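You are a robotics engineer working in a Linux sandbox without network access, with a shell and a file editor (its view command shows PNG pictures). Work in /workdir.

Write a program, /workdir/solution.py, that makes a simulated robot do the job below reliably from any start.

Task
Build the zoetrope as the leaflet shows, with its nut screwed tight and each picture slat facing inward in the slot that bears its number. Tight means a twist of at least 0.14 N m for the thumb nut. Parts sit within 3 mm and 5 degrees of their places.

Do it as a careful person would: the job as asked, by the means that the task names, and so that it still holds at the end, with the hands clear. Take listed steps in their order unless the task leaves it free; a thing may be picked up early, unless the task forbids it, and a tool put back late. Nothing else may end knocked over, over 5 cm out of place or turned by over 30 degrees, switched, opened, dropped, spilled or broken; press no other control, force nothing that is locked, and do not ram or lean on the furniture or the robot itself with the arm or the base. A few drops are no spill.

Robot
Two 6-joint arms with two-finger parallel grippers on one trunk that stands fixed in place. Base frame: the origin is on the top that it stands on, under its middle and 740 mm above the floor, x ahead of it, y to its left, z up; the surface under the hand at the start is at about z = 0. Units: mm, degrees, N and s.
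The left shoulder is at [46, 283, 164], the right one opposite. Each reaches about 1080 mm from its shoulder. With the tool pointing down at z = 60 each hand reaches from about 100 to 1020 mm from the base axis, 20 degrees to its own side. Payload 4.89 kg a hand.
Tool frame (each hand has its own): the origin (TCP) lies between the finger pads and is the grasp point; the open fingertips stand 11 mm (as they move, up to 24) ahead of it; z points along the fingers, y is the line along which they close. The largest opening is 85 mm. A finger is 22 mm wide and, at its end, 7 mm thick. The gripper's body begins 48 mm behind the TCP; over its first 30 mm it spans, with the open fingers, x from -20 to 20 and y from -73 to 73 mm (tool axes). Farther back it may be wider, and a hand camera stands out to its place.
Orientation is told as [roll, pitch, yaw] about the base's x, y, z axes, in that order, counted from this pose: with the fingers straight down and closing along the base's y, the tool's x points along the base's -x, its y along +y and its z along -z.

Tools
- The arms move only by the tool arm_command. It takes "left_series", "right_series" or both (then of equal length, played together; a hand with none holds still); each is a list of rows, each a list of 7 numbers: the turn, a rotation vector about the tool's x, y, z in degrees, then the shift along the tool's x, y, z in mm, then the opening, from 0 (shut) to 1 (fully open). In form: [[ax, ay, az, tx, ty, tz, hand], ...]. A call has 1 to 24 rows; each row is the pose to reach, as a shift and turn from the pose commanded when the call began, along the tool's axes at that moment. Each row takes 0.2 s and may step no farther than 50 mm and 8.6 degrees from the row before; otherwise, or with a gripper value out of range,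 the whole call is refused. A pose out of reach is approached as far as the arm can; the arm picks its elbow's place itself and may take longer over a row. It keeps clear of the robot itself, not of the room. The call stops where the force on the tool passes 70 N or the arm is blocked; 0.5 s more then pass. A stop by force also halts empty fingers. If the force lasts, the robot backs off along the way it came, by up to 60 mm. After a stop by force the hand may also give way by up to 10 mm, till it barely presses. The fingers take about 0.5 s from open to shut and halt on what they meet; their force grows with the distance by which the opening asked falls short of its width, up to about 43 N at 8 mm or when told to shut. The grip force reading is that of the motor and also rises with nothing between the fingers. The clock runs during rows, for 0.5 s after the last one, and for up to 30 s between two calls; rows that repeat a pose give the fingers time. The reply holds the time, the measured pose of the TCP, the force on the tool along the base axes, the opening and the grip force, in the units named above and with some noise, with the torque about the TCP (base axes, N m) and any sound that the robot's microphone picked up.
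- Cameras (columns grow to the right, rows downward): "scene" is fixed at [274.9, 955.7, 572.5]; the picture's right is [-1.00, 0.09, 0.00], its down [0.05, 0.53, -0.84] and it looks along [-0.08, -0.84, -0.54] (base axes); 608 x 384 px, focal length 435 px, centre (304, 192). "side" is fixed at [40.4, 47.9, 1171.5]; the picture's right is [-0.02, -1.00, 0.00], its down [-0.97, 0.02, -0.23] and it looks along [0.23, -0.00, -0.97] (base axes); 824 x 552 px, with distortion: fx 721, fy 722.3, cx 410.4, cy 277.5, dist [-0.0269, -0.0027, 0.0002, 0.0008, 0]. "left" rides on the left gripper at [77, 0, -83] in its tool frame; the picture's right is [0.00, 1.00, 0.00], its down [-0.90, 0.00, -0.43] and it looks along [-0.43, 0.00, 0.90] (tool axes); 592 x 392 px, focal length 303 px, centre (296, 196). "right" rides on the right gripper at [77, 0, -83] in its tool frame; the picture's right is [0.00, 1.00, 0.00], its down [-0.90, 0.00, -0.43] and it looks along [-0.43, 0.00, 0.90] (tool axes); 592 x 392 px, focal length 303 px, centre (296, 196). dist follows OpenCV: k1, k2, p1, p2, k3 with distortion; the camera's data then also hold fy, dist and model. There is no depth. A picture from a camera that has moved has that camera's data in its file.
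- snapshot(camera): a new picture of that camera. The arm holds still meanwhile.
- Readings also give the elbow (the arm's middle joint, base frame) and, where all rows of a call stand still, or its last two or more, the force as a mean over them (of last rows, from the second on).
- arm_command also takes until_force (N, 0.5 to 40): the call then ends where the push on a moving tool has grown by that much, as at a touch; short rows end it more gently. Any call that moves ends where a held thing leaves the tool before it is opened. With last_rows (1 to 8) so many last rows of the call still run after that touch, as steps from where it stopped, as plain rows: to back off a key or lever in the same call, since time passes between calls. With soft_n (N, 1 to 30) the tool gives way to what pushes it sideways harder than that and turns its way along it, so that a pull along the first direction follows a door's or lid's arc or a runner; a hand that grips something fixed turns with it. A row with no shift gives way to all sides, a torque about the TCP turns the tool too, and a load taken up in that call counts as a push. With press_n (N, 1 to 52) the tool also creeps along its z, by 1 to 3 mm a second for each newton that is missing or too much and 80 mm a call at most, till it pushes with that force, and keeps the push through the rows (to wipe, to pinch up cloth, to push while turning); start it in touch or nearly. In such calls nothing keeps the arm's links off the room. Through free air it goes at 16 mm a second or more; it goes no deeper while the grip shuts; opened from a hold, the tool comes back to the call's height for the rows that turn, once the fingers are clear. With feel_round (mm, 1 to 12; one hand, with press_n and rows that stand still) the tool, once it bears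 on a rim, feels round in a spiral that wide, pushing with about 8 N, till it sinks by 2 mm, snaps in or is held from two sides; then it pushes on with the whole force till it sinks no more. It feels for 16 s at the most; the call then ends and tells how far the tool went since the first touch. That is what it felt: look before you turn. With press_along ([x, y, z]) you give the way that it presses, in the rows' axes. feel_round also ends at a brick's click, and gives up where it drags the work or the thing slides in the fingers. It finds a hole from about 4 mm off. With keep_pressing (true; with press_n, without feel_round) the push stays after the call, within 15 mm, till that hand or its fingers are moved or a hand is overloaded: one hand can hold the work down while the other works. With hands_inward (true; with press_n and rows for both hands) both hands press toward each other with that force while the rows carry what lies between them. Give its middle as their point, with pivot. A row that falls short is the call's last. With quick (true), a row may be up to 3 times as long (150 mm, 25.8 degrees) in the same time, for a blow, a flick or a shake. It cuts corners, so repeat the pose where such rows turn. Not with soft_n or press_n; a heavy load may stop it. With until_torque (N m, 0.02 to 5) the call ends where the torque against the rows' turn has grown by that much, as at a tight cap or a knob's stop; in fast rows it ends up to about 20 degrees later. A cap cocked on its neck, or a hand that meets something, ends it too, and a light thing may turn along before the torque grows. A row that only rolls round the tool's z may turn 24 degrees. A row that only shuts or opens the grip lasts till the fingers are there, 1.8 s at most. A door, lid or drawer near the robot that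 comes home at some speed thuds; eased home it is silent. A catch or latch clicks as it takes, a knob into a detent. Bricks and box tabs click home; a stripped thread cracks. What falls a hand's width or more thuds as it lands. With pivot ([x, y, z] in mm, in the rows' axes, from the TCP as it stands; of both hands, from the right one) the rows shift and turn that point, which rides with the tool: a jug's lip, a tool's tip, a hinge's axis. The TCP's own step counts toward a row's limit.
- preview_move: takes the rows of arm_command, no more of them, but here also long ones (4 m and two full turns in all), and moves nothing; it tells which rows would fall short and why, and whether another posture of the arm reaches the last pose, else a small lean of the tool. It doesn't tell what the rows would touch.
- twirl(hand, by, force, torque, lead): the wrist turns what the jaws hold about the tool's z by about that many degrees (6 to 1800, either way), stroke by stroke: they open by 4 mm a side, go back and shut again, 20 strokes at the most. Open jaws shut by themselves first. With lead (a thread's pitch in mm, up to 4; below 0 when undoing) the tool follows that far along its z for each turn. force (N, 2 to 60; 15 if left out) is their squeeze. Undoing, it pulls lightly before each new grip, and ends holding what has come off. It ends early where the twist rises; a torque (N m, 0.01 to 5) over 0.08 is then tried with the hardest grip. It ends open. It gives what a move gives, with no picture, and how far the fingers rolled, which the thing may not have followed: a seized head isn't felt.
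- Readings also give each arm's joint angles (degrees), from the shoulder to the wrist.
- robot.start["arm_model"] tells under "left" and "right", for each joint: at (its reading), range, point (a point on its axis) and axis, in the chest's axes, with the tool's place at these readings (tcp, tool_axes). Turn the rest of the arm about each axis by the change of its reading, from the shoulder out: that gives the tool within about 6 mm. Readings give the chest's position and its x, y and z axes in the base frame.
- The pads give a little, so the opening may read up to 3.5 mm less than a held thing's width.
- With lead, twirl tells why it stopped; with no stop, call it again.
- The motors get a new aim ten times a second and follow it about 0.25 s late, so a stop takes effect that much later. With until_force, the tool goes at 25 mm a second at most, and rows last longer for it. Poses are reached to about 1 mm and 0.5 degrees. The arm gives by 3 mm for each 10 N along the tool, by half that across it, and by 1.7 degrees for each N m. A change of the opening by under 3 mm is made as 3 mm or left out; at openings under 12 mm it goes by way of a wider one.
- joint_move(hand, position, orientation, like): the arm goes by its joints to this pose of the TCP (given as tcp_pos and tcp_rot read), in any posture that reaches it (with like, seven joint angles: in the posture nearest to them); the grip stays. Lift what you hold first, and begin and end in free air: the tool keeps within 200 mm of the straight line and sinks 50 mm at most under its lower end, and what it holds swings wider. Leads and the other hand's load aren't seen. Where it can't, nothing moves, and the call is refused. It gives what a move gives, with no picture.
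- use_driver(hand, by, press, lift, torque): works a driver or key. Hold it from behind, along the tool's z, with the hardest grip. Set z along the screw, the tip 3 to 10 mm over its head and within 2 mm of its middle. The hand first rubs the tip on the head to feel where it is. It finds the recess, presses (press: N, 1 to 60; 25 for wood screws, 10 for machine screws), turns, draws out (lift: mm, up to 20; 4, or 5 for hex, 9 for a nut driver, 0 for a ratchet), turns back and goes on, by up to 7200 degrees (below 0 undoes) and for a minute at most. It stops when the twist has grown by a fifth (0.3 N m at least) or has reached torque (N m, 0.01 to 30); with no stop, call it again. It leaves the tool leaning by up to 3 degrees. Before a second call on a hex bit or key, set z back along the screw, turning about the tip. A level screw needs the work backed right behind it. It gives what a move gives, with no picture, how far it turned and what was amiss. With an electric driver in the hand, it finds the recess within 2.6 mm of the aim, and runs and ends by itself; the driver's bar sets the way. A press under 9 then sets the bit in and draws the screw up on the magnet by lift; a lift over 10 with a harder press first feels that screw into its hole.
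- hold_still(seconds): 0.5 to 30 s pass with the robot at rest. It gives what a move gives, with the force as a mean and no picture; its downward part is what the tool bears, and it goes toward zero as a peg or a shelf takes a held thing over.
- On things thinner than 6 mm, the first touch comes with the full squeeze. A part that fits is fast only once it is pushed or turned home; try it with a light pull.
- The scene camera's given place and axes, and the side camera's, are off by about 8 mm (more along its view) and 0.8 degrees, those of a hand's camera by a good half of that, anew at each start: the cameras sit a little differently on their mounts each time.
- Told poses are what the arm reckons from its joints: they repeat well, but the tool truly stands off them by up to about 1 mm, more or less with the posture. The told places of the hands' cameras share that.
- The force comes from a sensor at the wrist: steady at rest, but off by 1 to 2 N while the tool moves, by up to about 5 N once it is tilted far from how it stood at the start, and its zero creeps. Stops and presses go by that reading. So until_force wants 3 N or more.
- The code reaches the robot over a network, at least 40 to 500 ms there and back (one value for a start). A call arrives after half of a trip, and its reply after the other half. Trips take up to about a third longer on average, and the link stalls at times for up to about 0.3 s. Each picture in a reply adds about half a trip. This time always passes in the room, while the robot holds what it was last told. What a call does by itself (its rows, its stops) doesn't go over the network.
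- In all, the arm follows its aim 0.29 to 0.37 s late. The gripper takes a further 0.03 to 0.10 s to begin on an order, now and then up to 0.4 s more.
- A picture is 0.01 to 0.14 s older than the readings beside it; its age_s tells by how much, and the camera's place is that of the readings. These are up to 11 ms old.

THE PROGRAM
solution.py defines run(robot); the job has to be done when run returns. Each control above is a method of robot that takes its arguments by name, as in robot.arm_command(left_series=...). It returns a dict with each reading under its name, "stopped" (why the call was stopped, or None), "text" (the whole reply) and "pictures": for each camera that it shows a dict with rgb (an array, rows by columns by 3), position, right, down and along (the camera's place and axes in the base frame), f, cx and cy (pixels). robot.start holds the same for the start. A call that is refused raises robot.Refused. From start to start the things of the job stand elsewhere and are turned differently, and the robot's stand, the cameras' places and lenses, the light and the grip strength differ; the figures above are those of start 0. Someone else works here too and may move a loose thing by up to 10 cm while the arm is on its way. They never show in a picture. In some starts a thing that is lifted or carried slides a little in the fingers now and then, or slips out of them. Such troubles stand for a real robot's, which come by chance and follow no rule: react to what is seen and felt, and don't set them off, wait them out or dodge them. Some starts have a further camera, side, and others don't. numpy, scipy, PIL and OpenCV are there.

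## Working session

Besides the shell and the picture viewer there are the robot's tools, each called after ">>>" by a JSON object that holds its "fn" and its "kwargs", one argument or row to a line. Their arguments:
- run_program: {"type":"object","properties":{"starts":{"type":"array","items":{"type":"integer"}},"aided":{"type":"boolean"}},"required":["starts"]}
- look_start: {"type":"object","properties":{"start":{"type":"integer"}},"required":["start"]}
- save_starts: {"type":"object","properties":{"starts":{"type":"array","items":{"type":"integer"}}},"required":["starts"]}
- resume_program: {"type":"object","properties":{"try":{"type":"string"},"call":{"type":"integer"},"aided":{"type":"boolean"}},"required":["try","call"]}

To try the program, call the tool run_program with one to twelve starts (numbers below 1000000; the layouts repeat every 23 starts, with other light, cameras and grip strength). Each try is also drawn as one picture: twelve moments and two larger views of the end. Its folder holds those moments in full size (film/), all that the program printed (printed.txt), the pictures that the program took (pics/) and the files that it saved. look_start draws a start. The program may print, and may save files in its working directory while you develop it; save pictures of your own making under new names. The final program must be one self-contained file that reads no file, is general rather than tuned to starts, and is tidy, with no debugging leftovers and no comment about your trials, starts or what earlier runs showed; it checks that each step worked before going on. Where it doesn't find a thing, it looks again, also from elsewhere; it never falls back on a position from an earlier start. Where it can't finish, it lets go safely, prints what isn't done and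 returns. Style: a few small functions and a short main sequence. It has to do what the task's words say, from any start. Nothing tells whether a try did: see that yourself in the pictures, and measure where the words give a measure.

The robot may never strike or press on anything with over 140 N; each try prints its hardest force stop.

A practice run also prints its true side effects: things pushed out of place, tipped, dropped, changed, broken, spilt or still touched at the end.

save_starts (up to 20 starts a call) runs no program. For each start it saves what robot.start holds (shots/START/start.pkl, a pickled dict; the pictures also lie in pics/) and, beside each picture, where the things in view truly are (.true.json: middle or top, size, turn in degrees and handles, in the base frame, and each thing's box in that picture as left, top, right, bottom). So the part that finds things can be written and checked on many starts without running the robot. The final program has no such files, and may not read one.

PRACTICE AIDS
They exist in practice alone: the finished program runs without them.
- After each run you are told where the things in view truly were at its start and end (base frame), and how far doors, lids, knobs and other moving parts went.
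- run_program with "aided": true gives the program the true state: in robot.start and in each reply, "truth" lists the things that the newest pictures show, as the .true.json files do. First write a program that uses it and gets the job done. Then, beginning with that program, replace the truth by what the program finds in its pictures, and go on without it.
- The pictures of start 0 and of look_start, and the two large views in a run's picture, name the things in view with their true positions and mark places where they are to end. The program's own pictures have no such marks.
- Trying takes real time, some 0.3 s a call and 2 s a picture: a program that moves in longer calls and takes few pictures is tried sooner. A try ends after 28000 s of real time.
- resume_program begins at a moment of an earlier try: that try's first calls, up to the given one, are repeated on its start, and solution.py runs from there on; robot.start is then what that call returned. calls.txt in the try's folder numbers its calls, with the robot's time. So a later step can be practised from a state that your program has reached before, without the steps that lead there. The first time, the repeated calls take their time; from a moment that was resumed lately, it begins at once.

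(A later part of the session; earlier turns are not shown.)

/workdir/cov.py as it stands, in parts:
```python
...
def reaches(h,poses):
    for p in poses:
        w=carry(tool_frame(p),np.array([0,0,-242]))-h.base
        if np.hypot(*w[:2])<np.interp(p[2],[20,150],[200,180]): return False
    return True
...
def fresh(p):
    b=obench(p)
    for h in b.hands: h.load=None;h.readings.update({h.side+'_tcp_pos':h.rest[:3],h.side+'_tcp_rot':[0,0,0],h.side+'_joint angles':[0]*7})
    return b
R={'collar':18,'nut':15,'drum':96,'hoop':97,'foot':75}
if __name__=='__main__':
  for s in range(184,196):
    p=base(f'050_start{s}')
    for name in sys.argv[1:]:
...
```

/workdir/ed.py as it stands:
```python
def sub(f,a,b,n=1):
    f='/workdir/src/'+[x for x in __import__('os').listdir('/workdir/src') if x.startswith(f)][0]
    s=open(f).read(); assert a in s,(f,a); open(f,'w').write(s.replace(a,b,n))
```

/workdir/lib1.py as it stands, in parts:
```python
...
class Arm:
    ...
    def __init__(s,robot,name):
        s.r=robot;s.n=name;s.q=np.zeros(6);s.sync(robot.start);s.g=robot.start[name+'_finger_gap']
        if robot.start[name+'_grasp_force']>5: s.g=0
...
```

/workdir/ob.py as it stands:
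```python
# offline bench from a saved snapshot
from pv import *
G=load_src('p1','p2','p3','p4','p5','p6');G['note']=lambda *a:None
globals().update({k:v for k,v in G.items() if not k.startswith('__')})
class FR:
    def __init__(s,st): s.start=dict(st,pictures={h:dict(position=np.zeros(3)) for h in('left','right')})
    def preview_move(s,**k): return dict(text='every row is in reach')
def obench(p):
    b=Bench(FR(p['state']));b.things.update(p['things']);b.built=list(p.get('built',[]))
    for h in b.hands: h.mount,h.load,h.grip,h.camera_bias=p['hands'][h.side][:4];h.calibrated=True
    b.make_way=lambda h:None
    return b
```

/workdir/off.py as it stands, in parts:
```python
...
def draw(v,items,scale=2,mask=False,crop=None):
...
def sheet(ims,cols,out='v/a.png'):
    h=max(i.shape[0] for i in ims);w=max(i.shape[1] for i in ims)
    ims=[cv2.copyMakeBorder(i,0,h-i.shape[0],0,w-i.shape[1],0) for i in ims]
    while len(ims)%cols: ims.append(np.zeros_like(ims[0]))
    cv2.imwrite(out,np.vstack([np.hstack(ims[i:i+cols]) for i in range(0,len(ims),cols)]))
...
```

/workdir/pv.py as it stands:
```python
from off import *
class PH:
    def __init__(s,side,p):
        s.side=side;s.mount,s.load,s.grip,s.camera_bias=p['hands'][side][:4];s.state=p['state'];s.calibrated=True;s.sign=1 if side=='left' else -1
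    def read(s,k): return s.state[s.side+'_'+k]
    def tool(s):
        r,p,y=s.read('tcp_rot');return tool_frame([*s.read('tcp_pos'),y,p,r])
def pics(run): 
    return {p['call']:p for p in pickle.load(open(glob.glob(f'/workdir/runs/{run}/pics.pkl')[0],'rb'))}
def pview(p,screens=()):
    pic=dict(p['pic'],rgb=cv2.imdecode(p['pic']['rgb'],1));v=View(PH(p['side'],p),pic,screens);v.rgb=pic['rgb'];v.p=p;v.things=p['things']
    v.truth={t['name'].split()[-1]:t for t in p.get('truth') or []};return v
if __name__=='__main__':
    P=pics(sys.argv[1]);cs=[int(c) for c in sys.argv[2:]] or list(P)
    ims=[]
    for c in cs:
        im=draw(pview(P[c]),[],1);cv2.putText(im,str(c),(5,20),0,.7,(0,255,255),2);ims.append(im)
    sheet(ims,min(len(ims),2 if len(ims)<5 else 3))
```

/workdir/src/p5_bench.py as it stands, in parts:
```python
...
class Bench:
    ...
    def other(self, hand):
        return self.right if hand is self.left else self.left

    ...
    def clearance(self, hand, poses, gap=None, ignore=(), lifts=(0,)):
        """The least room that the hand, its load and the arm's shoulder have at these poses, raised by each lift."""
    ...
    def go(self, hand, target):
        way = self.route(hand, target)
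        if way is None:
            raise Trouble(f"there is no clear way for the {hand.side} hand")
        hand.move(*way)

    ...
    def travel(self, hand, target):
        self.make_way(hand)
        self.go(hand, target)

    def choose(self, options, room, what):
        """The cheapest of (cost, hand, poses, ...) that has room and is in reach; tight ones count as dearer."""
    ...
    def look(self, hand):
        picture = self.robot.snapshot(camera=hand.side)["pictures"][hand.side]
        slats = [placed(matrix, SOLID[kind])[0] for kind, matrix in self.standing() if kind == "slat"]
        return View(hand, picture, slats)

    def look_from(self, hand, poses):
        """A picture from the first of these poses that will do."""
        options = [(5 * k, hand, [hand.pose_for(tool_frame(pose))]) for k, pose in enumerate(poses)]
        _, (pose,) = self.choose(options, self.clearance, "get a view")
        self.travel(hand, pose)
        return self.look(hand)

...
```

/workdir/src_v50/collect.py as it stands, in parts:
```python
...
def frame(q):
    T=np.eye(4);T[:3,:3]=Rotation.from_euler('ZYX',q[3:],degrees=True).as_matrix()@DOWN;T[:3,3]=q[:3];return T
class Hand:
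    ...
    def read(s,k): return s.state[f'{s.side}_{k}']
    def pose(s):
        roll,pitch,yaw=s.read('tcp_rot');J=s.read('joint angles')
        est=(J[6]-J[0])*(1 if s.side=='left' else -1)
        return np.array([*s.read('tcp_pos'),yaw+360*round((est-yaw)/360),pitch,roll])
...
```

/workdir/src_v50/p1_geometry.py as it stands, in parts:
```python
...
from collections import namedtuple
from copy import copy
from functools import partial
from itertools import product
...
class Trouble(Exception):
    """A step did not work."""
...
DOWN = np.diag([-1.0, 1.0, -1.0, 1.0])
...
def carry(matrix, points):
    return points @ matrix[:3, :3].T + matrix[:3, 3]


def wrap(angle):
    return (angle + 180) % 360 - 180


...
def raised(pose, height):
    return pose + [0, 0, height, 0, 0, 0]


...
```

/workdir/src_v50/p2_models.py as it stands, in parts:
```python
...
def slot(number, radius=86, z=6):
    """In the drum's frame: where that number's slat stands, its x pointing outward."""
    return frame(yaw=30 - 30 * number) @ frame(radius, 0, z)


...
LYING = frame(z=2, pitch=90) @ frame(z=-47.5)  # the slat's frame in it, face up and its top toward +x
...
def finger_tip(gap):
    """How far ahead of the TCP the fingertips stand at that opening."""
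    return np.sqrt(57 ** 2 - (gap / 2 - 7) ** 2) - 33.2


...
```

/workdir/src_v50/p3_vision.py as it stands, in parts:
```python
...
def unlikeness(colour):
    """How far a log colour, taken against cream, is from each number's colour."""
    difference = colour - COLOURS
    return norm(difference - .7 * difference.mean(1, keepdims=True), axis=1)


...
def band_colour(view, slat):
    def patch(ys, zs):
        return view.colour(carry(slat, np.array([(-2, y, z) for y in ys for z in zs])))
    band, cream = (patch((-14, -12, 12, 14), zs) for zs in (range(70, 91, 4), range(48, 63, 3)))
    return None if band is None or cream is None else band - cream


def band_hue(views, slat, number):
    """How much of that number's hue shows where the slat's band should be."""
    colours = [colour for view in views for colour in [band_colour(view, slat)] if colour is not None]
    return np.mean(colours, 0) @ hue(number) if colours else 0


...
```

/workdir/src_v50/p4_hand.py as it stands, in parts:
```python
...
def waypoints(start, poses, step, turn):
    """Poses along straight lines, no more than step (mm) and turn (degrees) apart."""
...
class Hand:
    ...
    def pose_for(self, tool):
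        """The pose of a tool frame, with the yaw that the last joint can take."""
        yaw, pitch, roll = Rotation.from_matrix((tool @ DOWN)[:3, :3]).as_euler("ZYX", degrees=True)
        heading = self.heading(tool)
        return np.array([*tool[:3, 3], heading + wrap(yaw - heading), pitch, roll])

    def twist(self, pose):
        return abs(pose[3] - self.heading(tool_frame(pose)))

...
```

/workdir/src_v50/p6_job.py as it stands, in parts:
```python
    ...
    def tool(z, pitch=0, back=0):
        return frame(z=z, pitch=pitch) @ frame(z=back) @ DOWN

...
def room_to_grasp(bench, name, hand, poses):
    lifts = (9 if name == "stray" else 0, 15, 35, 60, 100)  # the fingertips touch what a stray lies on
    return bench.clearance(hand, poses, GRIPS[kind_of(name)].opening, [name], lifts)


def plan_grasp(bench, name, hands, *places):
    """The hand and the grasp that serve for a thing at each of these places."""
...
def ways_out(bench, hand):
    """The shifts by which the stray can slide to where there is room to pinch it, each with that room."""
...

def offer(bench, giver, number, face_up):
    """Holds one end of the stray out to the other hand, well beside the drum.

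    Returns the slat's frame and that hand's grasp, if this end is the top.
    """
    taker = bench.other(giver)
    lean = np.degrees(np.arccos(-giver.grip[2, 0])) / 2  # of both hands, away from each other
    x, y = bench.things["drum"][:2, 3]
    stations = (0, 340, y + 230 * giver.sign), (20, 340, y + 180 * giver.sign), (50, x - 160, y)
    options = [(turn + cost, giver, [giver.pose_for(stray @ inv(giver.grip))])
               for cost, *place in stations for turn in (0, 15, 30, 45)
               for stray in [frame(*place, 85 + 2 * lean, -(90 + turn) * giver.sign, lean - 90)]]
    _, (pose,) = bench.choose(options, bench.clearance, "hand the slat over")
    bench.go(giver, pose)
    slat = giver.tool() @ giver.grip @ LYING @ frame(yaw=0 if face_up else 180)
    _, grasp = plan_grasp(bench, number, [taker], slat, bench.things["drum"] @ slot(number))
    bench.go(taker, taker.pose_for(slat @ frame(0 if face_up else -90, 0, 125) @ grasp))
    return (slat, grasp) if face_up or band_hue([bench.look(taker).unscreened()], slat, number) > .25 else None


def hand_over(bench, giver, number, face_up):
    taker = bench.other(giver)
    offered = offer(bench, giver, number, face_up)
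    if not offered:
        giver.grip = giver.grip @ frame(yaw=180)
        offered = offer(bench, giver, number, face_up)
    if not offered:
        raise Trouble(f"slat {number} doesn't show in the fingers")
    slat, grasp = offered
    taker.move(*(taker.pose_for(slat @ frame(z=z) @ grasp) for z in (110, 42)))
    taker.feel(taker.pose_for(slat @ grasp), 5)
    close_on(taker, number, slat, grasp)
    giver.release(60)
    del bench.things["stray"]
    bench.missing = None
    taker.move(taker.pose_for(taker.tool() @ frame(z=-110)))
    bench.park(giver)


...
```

```bash
cd /workdir && export OMP_NUM_THREADS=1 && cat > hs.py <<'E'
# offline hand-over planning over all layouts
from cov import *
def put(h,p):
    j=[0]*7;j[6]=h.sign*p[3]
    h.readings.update({h.side+'_tcp_pos':list(p[:3]),h.side+'_tcp_rot':[p[5],p[4],wrap(p[3])],h.side+'_joint angles':j,h.side+'_finger_gap':max(h.gap,4)})
def move(h,*poses,step=45):
    for p in waypoints(h.pose(),poses,45,10):
        if not reaches(h,[p]): raise Trouble(f'{h.side} fell short {p.round()}')
    put(h,poses[-1])
Hand.move=move;Hand.feel=lambda h,p,f,step=10:move(h,p)
Hand.set_gap=lambda h,g:(setattr(h,'gap',g),put(h,h.pose()))
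Hand.holds=lambda h,n:True
class Dummy:
    def unscreened(s): return s
Bench.look=lambda b,h:Dummy()
G['band_hue']=lambda *a:1
LOG=[]
G['note']=lambda *a:LOG.append(a)
if __name__=='__main__':
  tot=0;bad=0
  for s in range(184,196):
    P=pics(f'050_start{s}');p=next(p for p in P.values() if 'nut' in p['built'])
    out=[]
    for side in ('left','right'):
      for pitch in (0,15,-15,30,-30):
        for face_up in (True,False):
            b=fresh(p);del b.make_way
            g=getattr(b,side);number=5
            for n in (10,11,12,1,2,3,4): b.things[n]=b.things['drum']@slot(n);b.built.append(n)
            b.missing=number;b.things['stray']=frame(430,200*g.sign+80)
            g.load='stray';g.gap=27;g.grip=inv(frame(0,yaw=180*(pitch<0))@frame(z=0,pitch=abs(pitch))@frame(z=20)@DOWN)
            put(g,np.r_[300,200*g.sign+60,230,0,0,0]);LOG.clear();tot+=1
            try:
                hand_over(b,g,number,face_up)
                t=b.other(g);b.travel(t,raised(t.pose_for(b.things['drum']@slot(number)@inv(t.grip)),39))
            except Trouble as e:
                bad+=1;out.append(f"{side} {pitch} {face_up} {e} {[l[3].round().tolist() for l in LOG if l[0]=='chose'][:1]}")
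    print(s%23,len(out),*out[:int(sys.argv[1])],sep='\n   ',flush=True)
  print(bad,'of',tot)
E
time python3 hs.py 4
```

```text
0
   3
   left -15 True right fell short [ 169. -121.  380.   -0.    0.   47.] [[134.0, 46.0, 202.0, 90.0, 52.0, 0.0]]
   left -15 False right fell short [ 213. -190.  380.   -0.    0.   39.] [[134.0, 46.0, 202.0, 90.0, 52.0, 0.0]]
   left -30 False there is no clear way for the right hand [[352.0, 273.0, 215.0, 45.0, 60.0, -0.0]]
1
   5
   left 0 False right fell short [ 216. -163.  380.  133.   -0.  -33.] [[133.0, 78.0, 189.0, -90.0, -45.0, -0.0]]
   left 15 False right fell short [ 162. -124.  380.  164.    0.  -34.] [[133.0, 76.0, 176.0, -90.0, -37.0, 0.0]]
   left -15 False there is no clear way for the right hand [[351.0, 255.0, 202.0, 45.0, 52.0, -0.0]]
   left -30 True right fell short [ 158. -113.  380.  136.    0.  -50.] [[137.0, 80.0, 215.0, 75.0, 60.0, 0.0]]
2
   0
3
   0
4
   0
5
   0
6
   5
   left 0 True left fell short [159. 106. 230. -77. -39.  -0.] [[136.0, 80.0, 189.0, -90.0, -45.0, -0.0]]
   left 0 False left fell short [159. 106. 230. -77. -39.  -0.] [[136.0, 80.0, 189.0, -90.0, -45.0, -0.0]]
   left -15 False there is no clear way for the right hand [[351.0, 257.0, 202.0, 45.0, 52.0, -0.0]]
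   left -30 True right fell short [ 160. -111.  380.  136.    0.  -50.] [[140.0, 82.0, 215.0, 75.0, 60.0, 0.0]]
7
   0
8
   0
9
   3
   left -15 True right fell short [ 179. -116.  380.   -0.    0.   47.] [[145.0, 52.0, 202.0, 90.0, 52.0, 0.0]]
   left -15 False right fell short [ 183. -167.  380.   -0.    0.   46.] [[145.0, 52.0, 202.0, 90.0, 52.0, 0.0]]
   left -30 False there is no clear way for the right hand [[352.0, 229.0, 215.0, 45.0, 60.0, -0.0]]
10
   0
11
   0
16 of 240
real	0m37.448s
user	0m36.793s
sys	0m0.343s
```

```bash
cd /workdir && export OMP_NUM_THREADS=1 && python3 - <<'E'
from ed import sub
sub('p5','''        """Up, across and down: the lowest way with room to spare, or at least as much as it begins with; else None."""
        start, best = hand.pose(), None
        for lift in range(0, 300, 25):
            height = max(start[2], target[2]) + lift
            ends = [raised(pose, height - pose[2]) for pose in (start, target)]
            room = self.clearance(hand, waypoints(ends[0], ends, 20, 15))
            if best is None or room > best[0] + 3:
                best = room, ends
            if room > 22 or height > 330:
                break
        if best[0] > 3 or best[0] > self.clearance(hand, best[1][:1]) - 1:
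            return [end for end, pose in zip(best[1], (start, target)) if end[2] > pose[2] + 1] + [target]
''','''        """Up, across and down: the lowest way with room to spare, or at least as much as it begins with; else None.

        Where a tilted hand would swing out too far, it crosses upright.
        """
        start, best = hand.pose(), None
        for upright in (False, True):
            for lift in range(0, 300, 25):
                height = max(start[2], target[2]) + lift
                up, over = (raised(pose, height - pose[2]) for pose in (start, target))
                way = [up, *(np.r_[pose[:4], 0, 0] for pose in (up, over) if upright), over]
                room = self.clearance(hand, waypoints(up, way, 20, 15))
                if best is None or room > best[0] + 3:
                    best = room, [start, *way, target]
                if room > 22 or height > 330:
                    break
            room, way = best
            if room > 3 or room > self.clearance(hand, way[1:2]) - 1:
                return [pose for pose, then in zip(way[1:-1], way[2:]) if min(norm(pose - start), norm(pose - then)) > 1] + [target]
''')
sub('p6','''    x, y = bench.things["drum"][:2, 3]
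    stations = (0, 340, y + 230 * giver.sign), (20, 340, y + 180 * giver.sign), (50, x - 160, y)
    options = [(turn + cost, giver, [giver.pose_for(stray @ inv(giver.grip))])
               for cost, *place in stations for turn in (0, 15, 30, 45)
               for stray in [frame(*place, 85 + 2 * lean, -(90 + turn) * giver.sign, lean - 90)]]
''','''    y = bench.things["drum"][1, 3]
    stations = [(180, 150, 20), (190, 170, 10)] * (giver is bench.left)
    stations += [(340, y + aside * giver.sign, turn) for turn in (0, 15, 30) for aside in (230, 180)]
    options = [(10 * k, giver, [giver.pose_for(stray @ inv(giver.grip))]) for k, (*place, turn) in enumerate(stations)
               for stray in [frame(*place, 85 + 2 * lean, -(90 + turn) * giver.sign, lean - 90)]]
''')
sub('p6','''    bench.go(taker, taker.pose_for(slat @ frame(0 if face_up else -90, 0, 125) @ grasp))
    return (slat, grasp) if face_up or band_hue([bench.look(taker).unscreened()], slat, number) > .25 else None
''','''    offsets = [(0, 125), (0, 100)] if face_up else [(-90, 125), (-70, 110), (-50, 110)]
    view = bench.look_from(taker, [taker.pose_for(slat @ frame(x, 0, z) @ grasp) for x, z in offsets])
    return (slat, grasp) if face_up or band_hue([view.unscreened()], slat, number) > .25 else None
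''')
E
time python3 hs.py 6
```

```text
0
   4
   left 0 True left fell short [235. 206. 230. -62. -25.   0.] [[185.0, 163.0, 189.0, -110.0, -45.0, 0.0]]
   left 0 False left fell short [235. 206. 230. -62. -25.   0.] [[185.0, 163.0, 189.0, -110.0, -45.0, 0.0]]
   left 15 False there is no way to get a view [[184.0, 161.0, 176.0, -110.0, -38.0, 0.0]]
   left -15 True there is no way to get a view [[185.0, 165.0, 202.0, 70.0, 52.0, -0.0]]
1
   6
   left 0 True left fell short [235. 206. 230. -62. -25.   0.] [[185.0, 163.0, 189.0, -110.0, -45.0, 0.0]]
   left 0 False left fell short [235. 206. 230. -62. -25.   0.] [[185.0, 163.0, 189.0, -110.0, -45.0, 0.0]]
   left 15 False there is no way to get a view [[184.0, 161.0, 176.0, -110.0, -38.0, 0.0]]
   left -15 True there is no way to get a view [[185.0, 165.0, 202.0, 70.0, 52.0, -0.0]]
   left -30 True there is no way to hand the slat over []
   left -30 False there is no way to hand the slat over []
2
   5
   left 0 True left fell short [235. 206. 230. -62. -25.   0.] [[185.0, 163.0, 189.0, -110.0, -45.0, 0.0]]
   left 0 False left fell short [235. 206. 230. -62. -25.   0.] [[185.0, 163.0, 189.0, -110.0, -45.0, 0.0]]
   left 15 False there is no way to get a view [[184.0, 161.0, 176.0, -110.0, -38.0, 0.0]]
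   left -15 True there is no way to get a view [[185.0, 165.0, 202.0, 70.0, 52.0, -0.0]]
   left -30 True there is no way to get a view [[186.0, 166.0, 215.0, 70.0, 60.0, 0.0]]
3
   5
   left 0 True left fell short [235. 206. 230. -62. -25.   0.] [[185.0, 163.0, 189.0, -110.0, -45.0, 0.0]]
   left 0 False left fell short [235. 206. 230. -62. -25.   0.] [[185.0, 163.0, 189.0, -110.0, -45.0, 0.0]]
   left 15 False there is no way to get a view [[184.0, 161.0, 176.0, -110.0, -38.0, 0.0]]
   left -15 True there is no way to get a view [[185.0, 165.0, 202.0, 70.0, 52.0, -0.0]]
   left -30 True there is no way to get a view [[186.0, 166.0, 215.0, 70.0, 60.0, 0.0]]
4
   6
   left 0 True left fell short [235. 206. 230. -62. -25.   0.] [[185.0, 163.0, 189.0, -110.0, -45.0, 0.0]]
   left 0 False left fell short [235. 206. 230. -62. -25.   0.] [[185.0, 163.0, 189.0, -110.0, -45.0, 0.0]]
   left 15 False there is no way to get a view [[184.0, 161.0, 176.0, -110.0, -38.0, 0.0]]
   left -15 True there is no way to get a view [[185.0, 165.0, 202.0, 70.0, 52.0, -0.0]]
   left -30 True there is no way to get a view [[186.0, 166.0, 215.0, 70.0, 60.0, 0.0]]
   right -30 True there is no way to get a view [[340.0, -116.0, 215.0, -90.0, 60.0, 0.0]]
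5
   5
   left 0 True left fell short [235. 206. 230. -62. -25.   0.] [[185.0, 163.0, 189.0, -110.0, -45.0, 0.0]]
   left 0 False left fell short [235. 206. 230. -62. -25.   0.] [[185.0, 163.0, 189.0, -110.0, -45.0, 0.0]]
   left 15 False there is no way to get a view [[184.0, 161.0, 176.0, -110.0, -38.0, 0.0]]
   left -15 True there is no way to get a view [[185.0, 165.0, 202.0, 70.0, 52.0, -0.0]]
   left -30 True there is no way to get a view [[186.0, 166.0, 215.0, 70.0, 60.0, 0.0]]
6
   6
   left 0 True left fell short [235. 206. 230. -62. -25.   0.] [[185.0, 163.0, 189.0, -110.0, -45.0, 0.0]]
   left 0 False left fell short [235. 206. 230. -62. -25.   0.] [[185.0, 163.0, 189.0, -110.0, -45.0, 0.0]]
   left 15 False there is no way to get a view [[184.0, 161.0, 176.0, -110.0, -38.0, 0.0]]
   left -15 True there is no way to get a view [[185.0, 165.0, 202.0, 70.0, 52.0, -0.0]]
   left -30 True there is no way to hand the slat over []
   left -30 False there is no way to hand the slat over []
7
   6
   left 0 True left fell short [235. 206. 230. -62. -25.   0.] [[185.0, 163.0, 189.0, -110.0, -45.0, 0.0]]
   left 0 False left fell short [235. 206. 230. -62. -25.   0.] [[185.0, 163.0, 189.0, -110.0, -45.0, 0.0]]
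   left 15 False there is no way to get a view [[184.0, 161.0, 176.0, -110.0, -38.0, 0.0]]
   left -15 True there is no way to get a view [[185.0, 165.0, 202.0, 70.0, 52.0, -0.0]]
   left -30 True there is no way to get a view [[186.0, 166.0, 215.0, 70.0, 60.0, 0.0]]
   right -30 True there is no way to get a view [[340.0, -117.0, 215.0, -90.0, 60.0, 0.0]]
8
   6
   left 0 True left fell short [235. 206. 230. -62. -25.   0.] [[185.0, 163.0, 189.0, -110.0, -45.0, 0.0]]
   left 0 False left fell short [235. 206. 230. -62. -25.   0.] [[185.0, 163.0, 189.0, -110.0, -45.0, 0.0]]
   left 15 False there is no way to get a view [[184.0, 161.0, 176.0, -110.0, -38.0, 0.0]]
   left -15 True there is no way to get a view [[185.0, 165.0, 202.0, 70.0, 52.0, -0.0]]
   left -30 True there is no way to get a view [[186.0, 166.0, 215.0, 70.0, 60.0, 0.0]]
   right -30 True there is no way to get a view [[340.0, -108.0, 215.0, -90.0, 60.0, 0.0]]
9
   4
   left 0 True left fell short [235. 206. 230. -62. -25.   0.] [[185.0, 163.0, 189.0, -110.0, -45.0, 0.0]]
   left 0 False left fell short [235. 206. 230. -62. -25.   0.] [[185.0, 163.0, 189.0, -110.0, -45.0, 0.0]]
   left 15 False there is no way to get a view [[184.0, 161.0, 176.0, -110.0, -38.0, 0.0]]
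   left -15 True there is no way to get a view [[185.0, 165.0, 202.0, 70.0, 52.0, -0.0]]
10
   5
   left 0 True left fell short [235. 206. 230. -62. -25.   0.] [[185.0, 163.0, 189.0, -110.0, -45.0, 0.0]]
   left 0 False left fell short [235. 206. 230. -62. -25.   0.] [[185.0, 163.0, 189.0, -110.0, -45.0, 0.0]]
   left 15 False there is no way to get a view [[184.0, 161.0, 176.0, -110.0, -38.0, 0.0]]
   left -15 True there is no way to get a view [[185.0, 165.0, 202.0, 70.0, 52.0, -0.0]]
   left -30 True there is no way to get a view [[186.0, 166.0, 215.0, 70.0, 60.0, 0.0]]
11
   5
   left 0 True left fell short [235. 206. 230. -62. -25.   0.] [[185.0, 163.0, 189.0, -110.0, -45.0, 0.0]]
   left 0 False left fell short [235. 206. 230. -62. -25.   0.] [[185.0, 163.0, 189.0, -110.0, -45.0, 0.0]]
   left 15 False there is no way to get a view [[184.0, 161.0, 176.0, -110.0, -38.0, 0.0]]
   left -15 True there is no way to get a view [[185.0, 165.0, 202.0, 70.0, 52.0, -0.0]]
   left -30 True there is no way to get a view [[186.0, 166.0, 215.0, 70.0, 60.0, 0.0]]
63 of 240
real	0m30.688s
user	0m30.405s
sys	0m0.183s
```

```bash
cd /workdir && export OMP_NUM_THREADS=1 && python3 - <<'E'
import re
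f='src/p6_job.py';s=open(f).read()
a=s.index('def offer(bench');b=s.index('def hand_over(')
s=s[:a]+'''def plan_offer(bench, giver, number, approach, turn_over):
    """A pose that holds one end of the stray out to the other hand, well beside the drum, and that hand's grasp."""
    lean = np.degrees(np.arccos(-giver.grip[2, 0])) / 2  # of both hands, away from each other
    drum = bench.things["drum"]
    for rise, bearing, turn, reach in product((85, 145), (90, 120, 150, 180), (0, 15, 30, 45), (230, 180)):
        place = drum[:2, 3] + reach * frame(yaw=bearing * giver.sign)[:2, 0]
        stray = frame(*place, rise + 2 * lean, -(90 + turn) * giver.sign, lean - 90)
        pose, slat = giver.pose_for(stray @ inv(giver.grip)), stray @ LYING @ turn_over
        with suppress(Trouble):
            bench.choose([(0, giver, [pose])], bench.clearance, "hold the slat out")
            return pose, plan_grasp(bench, number, [bench.other(giver)], slat @ approach, slat, drum @ slot(number))[1]
    raise Trouble("there is no place to hand the slat over")


def offer(bench, giver, number, face_up):
    """Brings both hands together; returns the slat's frame and the taker's grasp, if the end held out is the top."""
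    taker = bench.other(giver)
    approach, turn_over = (frame(z=125), frame()) if face_up else (frame(-90, 0, 125), frame(yaw=180))
    pose, grasp = plan_offer(bench, giver, number, approach, turn_over)
    bench.go(giver, pose)
    slat = giver.tool() @ giver.grip @ LYING @ turn_over
    bench.go(taker, taker.pose_for(slat @ approach @ grasp))
    return (slat, grasp) if face_up or band_hue([bench.look(taker).unscreened()], slat, number) > .25 else None


'''+s[b:]
open(f,'w').write(s)
from ed import sub
sub('p1','from copy import copy\n','from contextlib import suppress\nfrom copy import copy\n')
E
sed -i 's/for p in waypoints(h.pose(),poses,45,10):/for p in poses[-1:]:/' hs.py
sed -i "s/\[l\[3\].round().tolist() for l in LOG if l\[0\]=='chose'\]\[:1\]/[l[3].round().tolist() for l in LOG if l[0]=='chose'][-2:]/" hs.py
sed -i "s/^            except Trouble as e:/                ST.append((side,*[l for l in LOG if l[0]=='chose'][-2][3][:3].round(-1),*[round(l[-1]) for l in LOG if l[0]=='chose'][-2:]))\n            except Trouble as e:/; s/^LOG=\[\]/LOG=[];ST=[]/" hs.py
echo "  import collections;print(collections.Counter((x[0],x[3]>240,min(x[4:])<6) for x in ST))" >> hs.py
time python3 hs.py 6
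```

```text
0
   0
1
   0
2
   0
3
   0
4
   0
5
   0
6
   0
7
   0
8
   0
9
   0
10
   0
11
   0
0 of 240
Counter({('right', np.False_, False): 118, ('left', np.False_, False): 100, ('left', np.False_, True): 20, ('right', np.False_, True): 2})
real	0m40.880s
user	0m40.700s
sys	0m0.149s
```

```bash
cd /workdir && export OMP_NUM_THREADS=1 && for s in 189 190 191 185; do echo == $s; grep -E "found stray|TROUBLE|DROPPED|chose (free|take the stray)" runs/050_start$s/log.txt | awk '/DROPPED/{buf=""} {buf=buf "\n" substr($0,1,150)} END{print buf}' | tail -n +6 | grep -v tipped | awk '!s[$3 $4 $5 $6 $7 $8 $9]++' | tail -7; done; grep -h "found stray" runs/04*/log.txt runs/050*/log.txt | grep -v tipped | wc -l
```

```text
== 189
981 #428 found stray <[265.2 256.0 22.2 -11.7 -6.08 23.3]> False 0.39 TRUE [[[278.0 219.0 13.0] -106.0 95]]
1025 #438 found stray <[278.6 219.3 10.8 -13.4 5.25 19.8]> True 1.13 TRUE [[[278.0 219.0 13.0] -106.0 95]]
1050 #448 found stray <[278.3 219.5 11.3 -13.5 5.48 20.1]> True 1.10 TRUE [[[278.0 219.0 13.0] -106.0 95]]
1092 #466 found stray <[264.6 256.1 22.3 -11.4 -7.72 23.2]> False 0.40 TRUE [[[278.0 219.0 13.0] -106.0 95]]
1134 #476 found stray <[278.8 219.2 10.5 -13.4 5.05 19.7]> True 1.12 TRUE [[[278.0 219.0 13.0] -106.0 95]]
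1159 #486 found stray <[278.3 219.3 11.1 -13.6 5.96 19.9]> True 1.10 TRUE [[[278.0 219.0 13.0] -106.0 95]]
1170 #489 chose take the stray right [256.7 217.0 33.5 155.8 22.2 -21.4] cost 92.5 room 10.4
== 190
1226 #649 found stray <[343.6 -50.5 11.0 -86.6 -16.4 -10.8]> False 0.77 TRUE [[[343.0 -50.0 15.0] -177.0 106]]
1254 #661 found stray <[343.6 -50.4 11.1 93.3 16.3 11.0]> False 0.78 TRUE [[[343.0 -50.0 15.0] -177.0 106]]
1278 #673 found stray <[343.5 -50.6 11.2 93.2 16.2 10.9]> False 0.82 TRUE [[[343.0 -50.0 15.0] -177.0 106]]
1302 #685 found stray <[343.5 -50.4 11.4 -86.7 -16.1 -11.3]> False 0.78 TRUE [[[343.0 -50.0 15.0] -177.0 106]]
1324 #697 found stray <[343.4 -50.4 11.3 93.5 16.1 11.3]> False 0.80 TRUE [[[343.0 -50.0 15.0] -177.0 106]]
1348 #709 found stray <[343.6 -50.4 11.2 93.3 16.3 11.3]> False 0.78 TRUE [[[343.0 -50.0 15.0] -177.0 106]]
1371 #721 found stray <[343.6 -50.5 11.1 93.4 16.2 11.8]> False 0.78 TRUE [[[343.0 -50.0 15.0] -177.0 106]]
== 191
615 #299 found stray <[257.7 223.6 13.7 -92.8 15.0 0.71]> True 1.12 TRUE [[[258.0 223.0 16.0] 177.0 107]]
645 #316 found stray <[257.8 223.9 13.2 -92.6 14.7 0.36]> True 1.09 TRUE [[[258.0 223.0 16.0] 177.0 107]]
675 #333 found stray <[257.9 223.8 13.4 -92.8 15.0 0.29]> True 1.12 TRUE [[[258.0 223.0 16.0] 177.0 107]]
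706 #350 found stray <[257.8 223.8 13.1 -92.9 15.0 0.44]> True 1.12 TRUE [[[258.0 223.0 16.0] 177.0 107]]
736 #367 found stray <[257.7 223.8 13.6 -92.8 15.1 0.16]> True 1.11 TRUE [[[258.0 223.0 16.0] 177.0 107]]
766 #384 found stray <[257.7 223.7 13.7 -92.9 15.2 1.14]> True 1.14 TRUE [[[258.0 223.0 16.0] 177.0 107]]
796 #401 found stray <[257.8 223.7 13.7 -92.7 15.1 0.47]> True 1.11 TRUE [[[258.0 223.0 16.0] 177.0 107]]
== 185
626 #308 chose take the stray left [409.4 336.0 18.1 77.0 0.30 0.00] cost 7.47 room 11.1
690 #341 found stray <[400.2 341.3 -1.01 89.8 -0.48 3.93]> False 0.95 TRUE [[[400.0 341.0 2.00] 180.0 90]]
690 #342 chose take the stray left [400.2 341.2 17.8 89.8 -0.48 0.00] cost 5.46 room 19.1
726 #364 found stray <[279.9 168.4 11.4 35.4 -11.1 14.9]> True 0.98 TRUE [[[279.0 168.0 14.0] -52.0 80]]
726 #366 TROUBLE Trouble('there is no way to free the slat') [0 0]
747 #376 found stray <[279.9 168.2 10.7 34.5 -10.5 16.9]> True 0.93 TRUE [[[279.0 168.0 14.0] -52.0 80]]
766 #388 found stray <[280.0 168.1 10.7 34.7 -11.0 17.1]> True 0.91 TRUE [[[279.0 168.0 14.0] -52.0 80]]
174
```

```bash
cd /workdir && export OMP_NUM_THREADS=1 && python3 - <<'E'
from pv import *
ims=[]
for r,c in (('050_start189',448),('050_start190',649),('050_start191',299),('050_start185',364)):
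    P=pics(r);k=max(x for x in P if x<=c);ks=sorted(x for x in P if x<=c)[-2]
    ims.append(draw(pview(P[ks]),[],1))
sheet(ims,2)
E
cat > gap.py <<'E'
from hs import *
cases=[('050_start189',448,[278.3,219.5,11.3,-13.5,5.5,20.1]),('050_start190',649,[343.6,-50.5,11.0,-86.6,-16.4,-10.8]),('050_start191',299,[257.7,223.6,13.7,-92.8,15.0,0]),('050_start185',364,[279.9,168.4,11.4,35.4,-11.1,14.9])]
def case(k):
    r,c,st=cases[k];P=pics(r);p=P[max(x for x in P if x<=c)];b=fresh(p);del b.make_way
    b.missing=next(n for n in (10,11,12,1,2,3,4,5,6,7,8,9) if n not in b.built);b.things['stray']=frame(*st);return b
if __name__=='__main__':
  for k in range(4):
    b=case(k);res=[]
    for h in b.hands:
        for x in (0,12,-12,24,-24,36,-36):
            for yaw in (0,180):
                for pitch in (0,15,30,45,60):
                    g=frame(x,yaw=yaw)@frame(z=11*np.sin(np.radians(pitch))-2.5,pitch=pitch)@frame(z=finger_tip(47))@DOWN
                    p=h.pose_for(b.things['stray']@g)
                    if h.twist(p)<166 and reaches(h,[p]): res.append((round(room_to_grasp(b,'stray',h,[p]),1),h.side,x,yaw,pitch))
    print(cases[k][0],b.things['drum'][:2,3],sorted(res)[::-1][:7])
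E
python3 gap.py
```

```text
050_start189 [330.86  77.49] [(np.float64(13.4), 'right', -24, 180, 30), (np.float64(13.4), 'left', -24, 180, 30), (np.float64(12.8), 'right', -24, 180, 45), (np.float64(12.8), 'left', -24, 180, 45), (np.float64(12.6), 'right', -36, 180, 60), (np.float64(12.2), 'right', -24, 180, 60), (np.float64(12.2), 'right', -36, 180, 45)]
050_start190 [295.92  65.66] [(np.float64(5.3), 'right', 36, 0, 30), (np.float64(5.3), 'left', 36, 0, 30), (np.float64(1.3), 'right', 24, 0, 30), (np.float64(1.3), 'left', 24, 0, 30), (np.float64(-2.2), 'right', 36, 0, 45), (np.float64(-2.2), 'left', 36, 0, 45), (np.float64(-6.5), 'right', -24, 0, 45)]
050_start191 [337.1  130.36] [(np.float64(-6.2), 'right', -12, 180, 15), (np.float64(-6.2), 'left', -12, 180, 15), (np.float64(-6.3), 'right', 36, 180, 15), (np.float64(-6.3), 'right', 24, 180, 0), (np.float64(-6.3), 'right', 24, 0, 0), (np.float64(-6.3), 'left', 36, 180, 15), (np.float64(-6.3), 'left', 24, 180, 0)]
050_start185 [291.74  62.19] [(np.float64(-5.0), 'right', -12, 180, 0), (np.float64(-5.0), 'left', -12, 180, 0), (np.float64(-5.8), 'right', 0, 180, 0), (np.float64(-5.8), 'left', 0, 180, 0), (np.float64(-7.5), 'right', 24, 180, 15), (np.float64(-7.5), 'left', 24, 180, 15), (np.float64(-8.6), 'right', 12, 180, 15)]
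```

View /workdir/v/a.png

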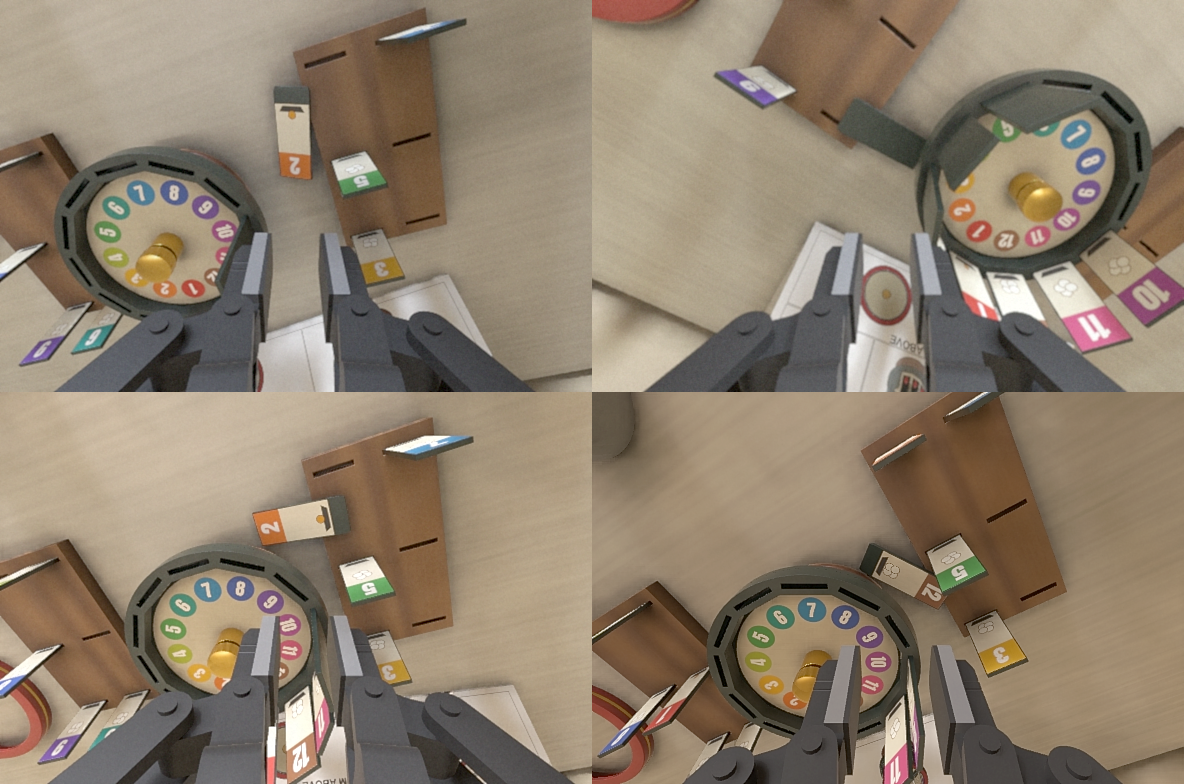

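```bash
cd /workdir && export OMP_NUM_THREADS=1 && python3 - <<'E'
from ed import sub
sub('p6','''        return [(pitch + abs(x), frame(x, yaw=yaw) @ tool(11 * np.sin(np.radians(pitch)) - 2.5, pitch, finger_tip(47)))
                for x in (0, 12, -12) for yaw in (0, 180) for pitch in (0, 15, 30)]''','''        return [(pitch + abs(x) + 50 * (abs(x) > 12),
                 frame(x, yaw=yaw) @ tool(11 * np.sin(np.radians(pitch)) - 2.5, pitch, finger_tip(47)))
                for x in range(-36, 37, 12) for yaw in (0, 180) for pitch in (0, 15, 30)]''')
E
cat > gap2.py <<'E'
from gap import *
for k in (2,3):
    b=case(k);h=b.left
    print([(s[:2].round().tolist(),round(r,1)) for s,r in ways_out(b,h)])
    res=[]
    for x in (0,-30,30):
      top=carry(b.things['stray'],np.array([x,0,3]))
      for yaw in range(0,360,15):
        for pitch in (0,20,40):
            p=h.pose_for(frame(*top, yaw, pitch) @ frame(-11 * (pitch > 0), 0, finger_tip(0)) @ DOWN)
            if h.twist(p)<166 and reaches(h,[p]): res.append((round(float(b.clearance(h,[p],0,['stray'],(6,40,80))),1),x,yaw,pitch))
    print(sorted(res)[::-1][:8])
E
time python3 gap2.py; grep -E "TROUBLE" runs/050_start191/log.txt | tail -3
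```

```text
[([-30.0, 0.0], np.float64(9.2)), ([-26.0, -15.0], np.float64(5.2)), ([-15.0, -26.0], np.float64(-1.1)), ([-60.0, 0.0], np.float64(8.6)), ([-52.0, -30.0], np.float64(12.8)), ([-30.0, -52.0], np.float64(-2.1)), ([-90.0, 0.0], np.float64(6.3)), ([-78.0, -45.0], np.float64(12.8)), ([-45.0, -78.0], np.float64(-6.2))]
[(7.1, 0, 180, 40), (4.4, 0, 150, 20), (3.4, -30, 330, 0), (2.8, -30, 180, 20), (2.6, -30, 210, 20), (2.2, -30, 195, 40), (2.0, -30, 0, 0), (1.9, -30, 195, 0)]
[([26.0, 15.0], np.float64(-8.6)), ([-30.0, 0.0], np.float64(-5.7)), ([-26.0, -15.0], np.float64(-4.0)), ([-52.0, -30.0], np.float64(-5.6)), ([-78.0, -45.0], np.float64(-2.4))]
[(-1.4, 30, 45, 20), (-1.8, -30, 210, 0), (-1.8, -30, 195, 0), (-1.8, -30, 30, 0), (-2.8, 30, 30, 20), (-3.7, 30, 345, 0), (-3.7, 30, 330, 0), (-3.9, -30, 15, 0)]
736 #374 TROUBLE Trouble('there is no way to free the slat') [0 0]
766 #391 TROUBLE Trouble('there is no way to free the slat') [0 0]
796 #408 TROUBLE Trouble('there is no way to free the slat') [0 0]
real	0m7.642s
user	0m7.573s
sys	0m0.060s
```

```bash
cd /workdir && export OMP_NUM_THREADS=1 && cat > gap3.py <<'E'
from gap import *
b=case(2)
for h in b.hands:
  res=[]
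  for shift,room in ways_out(b,h):
    if room<5: continue
    for x in (0,-30,30):
      top=carry(b.things['stray'],np.array([x,0,3]))
      for yaw in range(0,360,15):
        for pitch in (0,20,30,40):
            p=h.pose_for(frame(*top, yaw, pitch) @ frame(-11 * (pitch > 0), 0, finger_tip(0)) @ DOWN);e=p+[*shift,0,0,0]
            if h.twist(p)<166 and reaches(h,[p,e]): res.append((round(float(b.clearance(h,[p,e,(p+e)/2],0,['stray'],(6,40,80))),1),shift[:2].round().tolist(),x,yaw,pitch))
  print(h.side,sorted(res)[::-1][:8])
E
time python3 gap3.py; grep -n "unreachable" runs/050_start191/log.txt | tail -4
```

```text
left [(7.1, [-26.0, -15.0], 0, 180, 40), (7.1, [-30.0, 0.0], 0, 180, 40), (7.1, [-52.0, -30.0], 0, 180, 40), (7.1, [-60.0, 0.0], 0, 180, 40), (7.1, [-78.0, -45.0], 0, 180, 40), (7.1, [-90.0, 0.0], 0, 180, 40), (4.4, [-26.0, -15.0], 0, 150, 20), (4.4, [-52.0, -30.0], 0, 150, 20)]
right [(7.4, [-26.0, -15.0], 0, 135, 30), (7.4, [-52.0, -30.0], 0, 135, 30), (7.4, [-78.0, -45.0], 0, 135, 30), (7.1, [-26.0, -15.0], 0, 180, 40), (7.1, [-30.0, 0.0], 0, 180, 40), (7.1, [-52.0, -30.0], 0, 180, 40), (7.1, [-60.0, 0.0], 0, 180, 40), (7.1, [-78.0, -45.0], 0, 180, 40)]
375:796 #403 unreachable left [[259.8 221.8 42.3 150.0 20.0 0.00] [229.8 221.8 42.3 150.0 20.0 0.00]]
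377:796 #404 unreachable left [[251.2 222.9 41.6 -180.0 40.0 0.00] [221.2 222.9 41.6 -180.0 40.0 0.00]]
379:796 #405 unreachable left [[251.2 222.9 41.6 -180.0 40.0 0.00] [173.2 177.9 41.6 -180.0 40.0 0.00]]
381:796 #406 unreachable left [[251.2 222.9 41.6 -180.0 40.0 0.00] [161.2 222.9 41.6 -180.0 40.0 0.00]]
real	0m53.677s
user	0m53.243s
sys	0m0.098s
```

```bash
cd /workdir && export OMP_NUM_THREADS=1 && cat tp2.py; grep -c "tipped" runs/04[3-9]*/log.txt runs/050*/log.txt | grep -v ":0" | tr '\n' ' '
```

```text
from ob import *
import re,sys
def job(run,call,n,P):
    cs=sorted(c for c in P if c<=call)[-2:];vs=[pview(P[c]) for c in cs];v=vs[0]
    f,s=see_tipped(vs,n,v.things[n]);mid=carry(f,np.array([0,0,47.5]))
    tr=[(x['centre'],x['tilt']) for x in vs[1].p['truth'] or [] if 'slat' in x['name'] and x['centre'][2]<110 and (abs(x['centre'][2]-53)>1.5 or x['tilt']>5)]
    if s>.45 or any(t[0][2]>25 for t in tr): print(f"{run} #{call} n{n} sup {s:.2f} mid {mid.round(1)} tilt {tilt_of(f):.1f} hue {band_hue(vs,f,n):.2f} TRUE {tr}",flush=True)
N=0;n=None
for r in sorted(glob.glob('runs/04[238]*')):
    L=open(r+'/log.txt').read().split('\n');seen=set();P=None
    for l in L:
        m=re.search(r'STEP slat (\d+)|slat (\d+) is not in',l)
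        if m: n=int(m[1] or m[2])
        m=re.match(r'\d+ #(\d+) found stray .* tipped',l)
        if m and n not in seen and n:
            seen.add(n);P=P or pics(r.split('/')[1]);job(r[5:],int(m[1]),n,P);N+=1
print(N)
runs/043_start138/log.txt:2 runs/043_start139/log.txt:1 runs/043_start140/log.txt:1 runs/043_start141/log.txt:9 runs/043_start142/log.txt:10 runs/043_start143/log.txt:2 runs/043_start147/log.txt:4 runs/043_start148/log.txt:6 runs/043_start149/log.txt:3 runs/045_start146/log.txt:1 runs/046_start146/log.txt:1 runs/047_start140/log.txt:1 runs/048_start144/log.txt:4 runs/048_start164/log.txt:1 runs/049_start144/log.txt:1 runs/050_start184/log.txt:1 runs/050_start185/log.txt:1 runs/050_start186/log.txt:3 runs/050_start187/log.txt:7 runs/050_start188/log.txt:13 runs/050_start189/log.txt:3 runs/050_start190/log.txt:4 runs/050_start191/log.txt:1 runs/050_start193/log.txt:1 runs/050_start194/log.txt:1 runs/050_start195/log.txt:3 
```

```bash
cd /workdir && export OMP_NUM_THREADS=1 && python3 - <<'E'
s=open('tp2.py').read()
s=s.replace("glob.glob('runs/04[238]*')","glob.glob('runs/04[38]*')+glob.glob('runs/050*')")
s=s.replace("hue {band_hue(vs,f,n):.2f}","hue {band_hue(vs,f,n):.2f} col {col(vs,f,n)}")
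s=s.replace("def job(","""def col(vs,f,n):
    cs=[c for v in vs for c in [band_colour(v,f)] if c is not None]
    if not cs: return None
    u=unlikeness(np.mean(cs,0));return f'{u[n-1]:.2f} best {u.argmin()+1} {u.min():.2f}'
def job(""")
open('tp2.py','w').write(s)
E
time python3 tp2.py | cut -c1-220
```

```text
043_start138 #208 n11 sup 0.45 mid [170.2 -95.6  56.3] tilt 7.3 hue -0.26 col 1.12 best 4 0.11 TRUE [([101.0, -165.0, 2.0], 90)]
043_start139 #227 n12 sup 0.51 mid [371.7 248.6  70.9] tilt 88.0 hue 1.17 col 0.43 best 4 0.28 TRUE [([431.0, 286.0, 2.0], 90)]
043_start141 #255 n10 sup 0.93 mid [316.  387.2  26.3] tilt 105.2 hue 0.84 col 0.16 best 10 0.16 TRUE [([315.0, 384.0, 30.0], 105)]
043_start141 #363 n12 sup 0.58 mid [422.6 298.1  63.2] tilt 87.6 hue 1.78 col 0.51 best 3 0.26 TRUE [([442.0, 381.0, 2.0], 90)]
043_start142 #363 n12 sup 0.74 mid [412.7 265.   50.8] tilt 6.6 hue 2.66 col 0.90 best 3 0.19 TRUE [([402.0, 427.0, 18.0], 90)]
043_start142 #544 n6 sup 0.59 mid [ 421.5 -105.8   29.9] tilt 90.8 hue 0.45 col 0.55 best 5 0.50 TRUE [([418.0, -102.0, 37.0], 90)]
043_start147 #208 n11 sup 0.41 mid [ 178.  -128.9   48.7] tilt 41.6 hue 0.30 col 0.69 best 12 0.19 TRUE [([173.0, -123.0, 53.0], 56)]
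043_start148 #544 n4 sup 0.74 mid [ 231.2 -103.7   29.7] tilt 90.0 hue 0.92 col 0.06 best 4 0.06 TRUE [([228.0, -101.0, 37.0], 90)]
043_start148 #706 n8 sup 0.91 mid [314.4 -77.4  38.2] tilt 90.5 hue 0.80 col 0.24 best 8 0.24 TRUE [([315.0, -79.0, 37.0], 90)]
043_start149 #330 n3 sup 0.79 mid [410.9 282.6  58.1] tilt 21.5 hue 1.05 col 0.11 best 3 0.11 TRUE [([411.0, 282.0, 55.0], 24)]
048_start144 #212 n10 sup 0.79 mid [262.4 267.5  61.9] tilt 16.5 hue 0.97 col 0.04 best 10 0.04 TRUE [([265.0, 268.0, 55.0], 18)]
050_start185 #227 n12 sup 0.53 mid [362.4 219.4  51.9] tilt 6.8 hue 2.73 col 0.95 best 3 0.22 TRUE [([302.0, 280.0, 21.0], 90)]
050_start186 #206 n10 sup 0.46 mid [347.6 328.7  47.3] tilt 23.8 hue 0.93 col 0.07 best 10 0.07 TRUE [([358.0, 338.0, 21.0], 90)]
050_start187 #251 n12 sup 0.65 mid [411.  305.2  52.8] tilt 39.6 hue 1.40 col 0.21 best 12 0.21 TRUE [([412.0, 306.0, 51.0], 43)]
050_start188 #211 n10 sup 0.59 mid [315.2 265.9  57.5] tilt 6.8 hue -0.74 col 1.16 best 5 0.05 TRUE [([295.0, 381.0, 14.0], 105)]
050_start188 #336 n12 sup 0.79 mid [412.  306.3  51.1] tilt 41.7 hue 1.06 col 0.06 best 12 0.06 TRUE [([410.0, 250.0, 55.0], 25), ([412.0, 307.0, 51.0], 43)]
050_start188 #443 n2 sup 0.28 mid [249.5 310.7  59.5] tilt 36.0 hue 0.01 col 0.96 best 12 0.55 TRUE [([153.0, 260.0, 2.0], 90), ([410.0, 297.0, 37.0], 90)]
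050_start188 #585 n3 sup 0.61 mid [410.7 297.1  34.9] tilt 88.6 hue 0.33 col 0.81 best 12 0.23 TRUE [([410.0, 297.0, 37.0], 90)]
050_start189 #186 n10 sup 0.74 mid [312.3 315.4  56.2] tilt 19.9 hue 1.02 col 0.02 best 10 0.02 TRUE [([313.0, 317.0, 55.0], 20)]
050_start189 #268 n1 sup 0.87 mid [321.8 -40.1  63.6] tilt 13.1 hue 0.96 col 0.12 best 1 0.12 TRUE [([322.0, -41.0, 62.0], 14)]
050_start190 #475 n4 sup 0.70 mid [ 168.1 -130.5   40.9] tilt 90.2 hue 0.90 col 0.08 best 4 0.08 TRUE [([170.0, -130.0, 37.0], 90)]
050_start190 #563 n5 sup 0.51 mid [276.3 249.9  21.3] tilt 75.8 hue 0.75 col 0.16 best 5 0.16 TRUE [([285.0, 249.0, 21.0], 90)]
050_start195 #249 n1 sup 0.52 mid [351.2 -38.3  44.1] tilt 23.2 hue 0.00 col None TRUE [([360.0, -47.0, 21.0], 90)]
46
real	7m17.129s
user	6m58.728s
sys	0m0.947s
```

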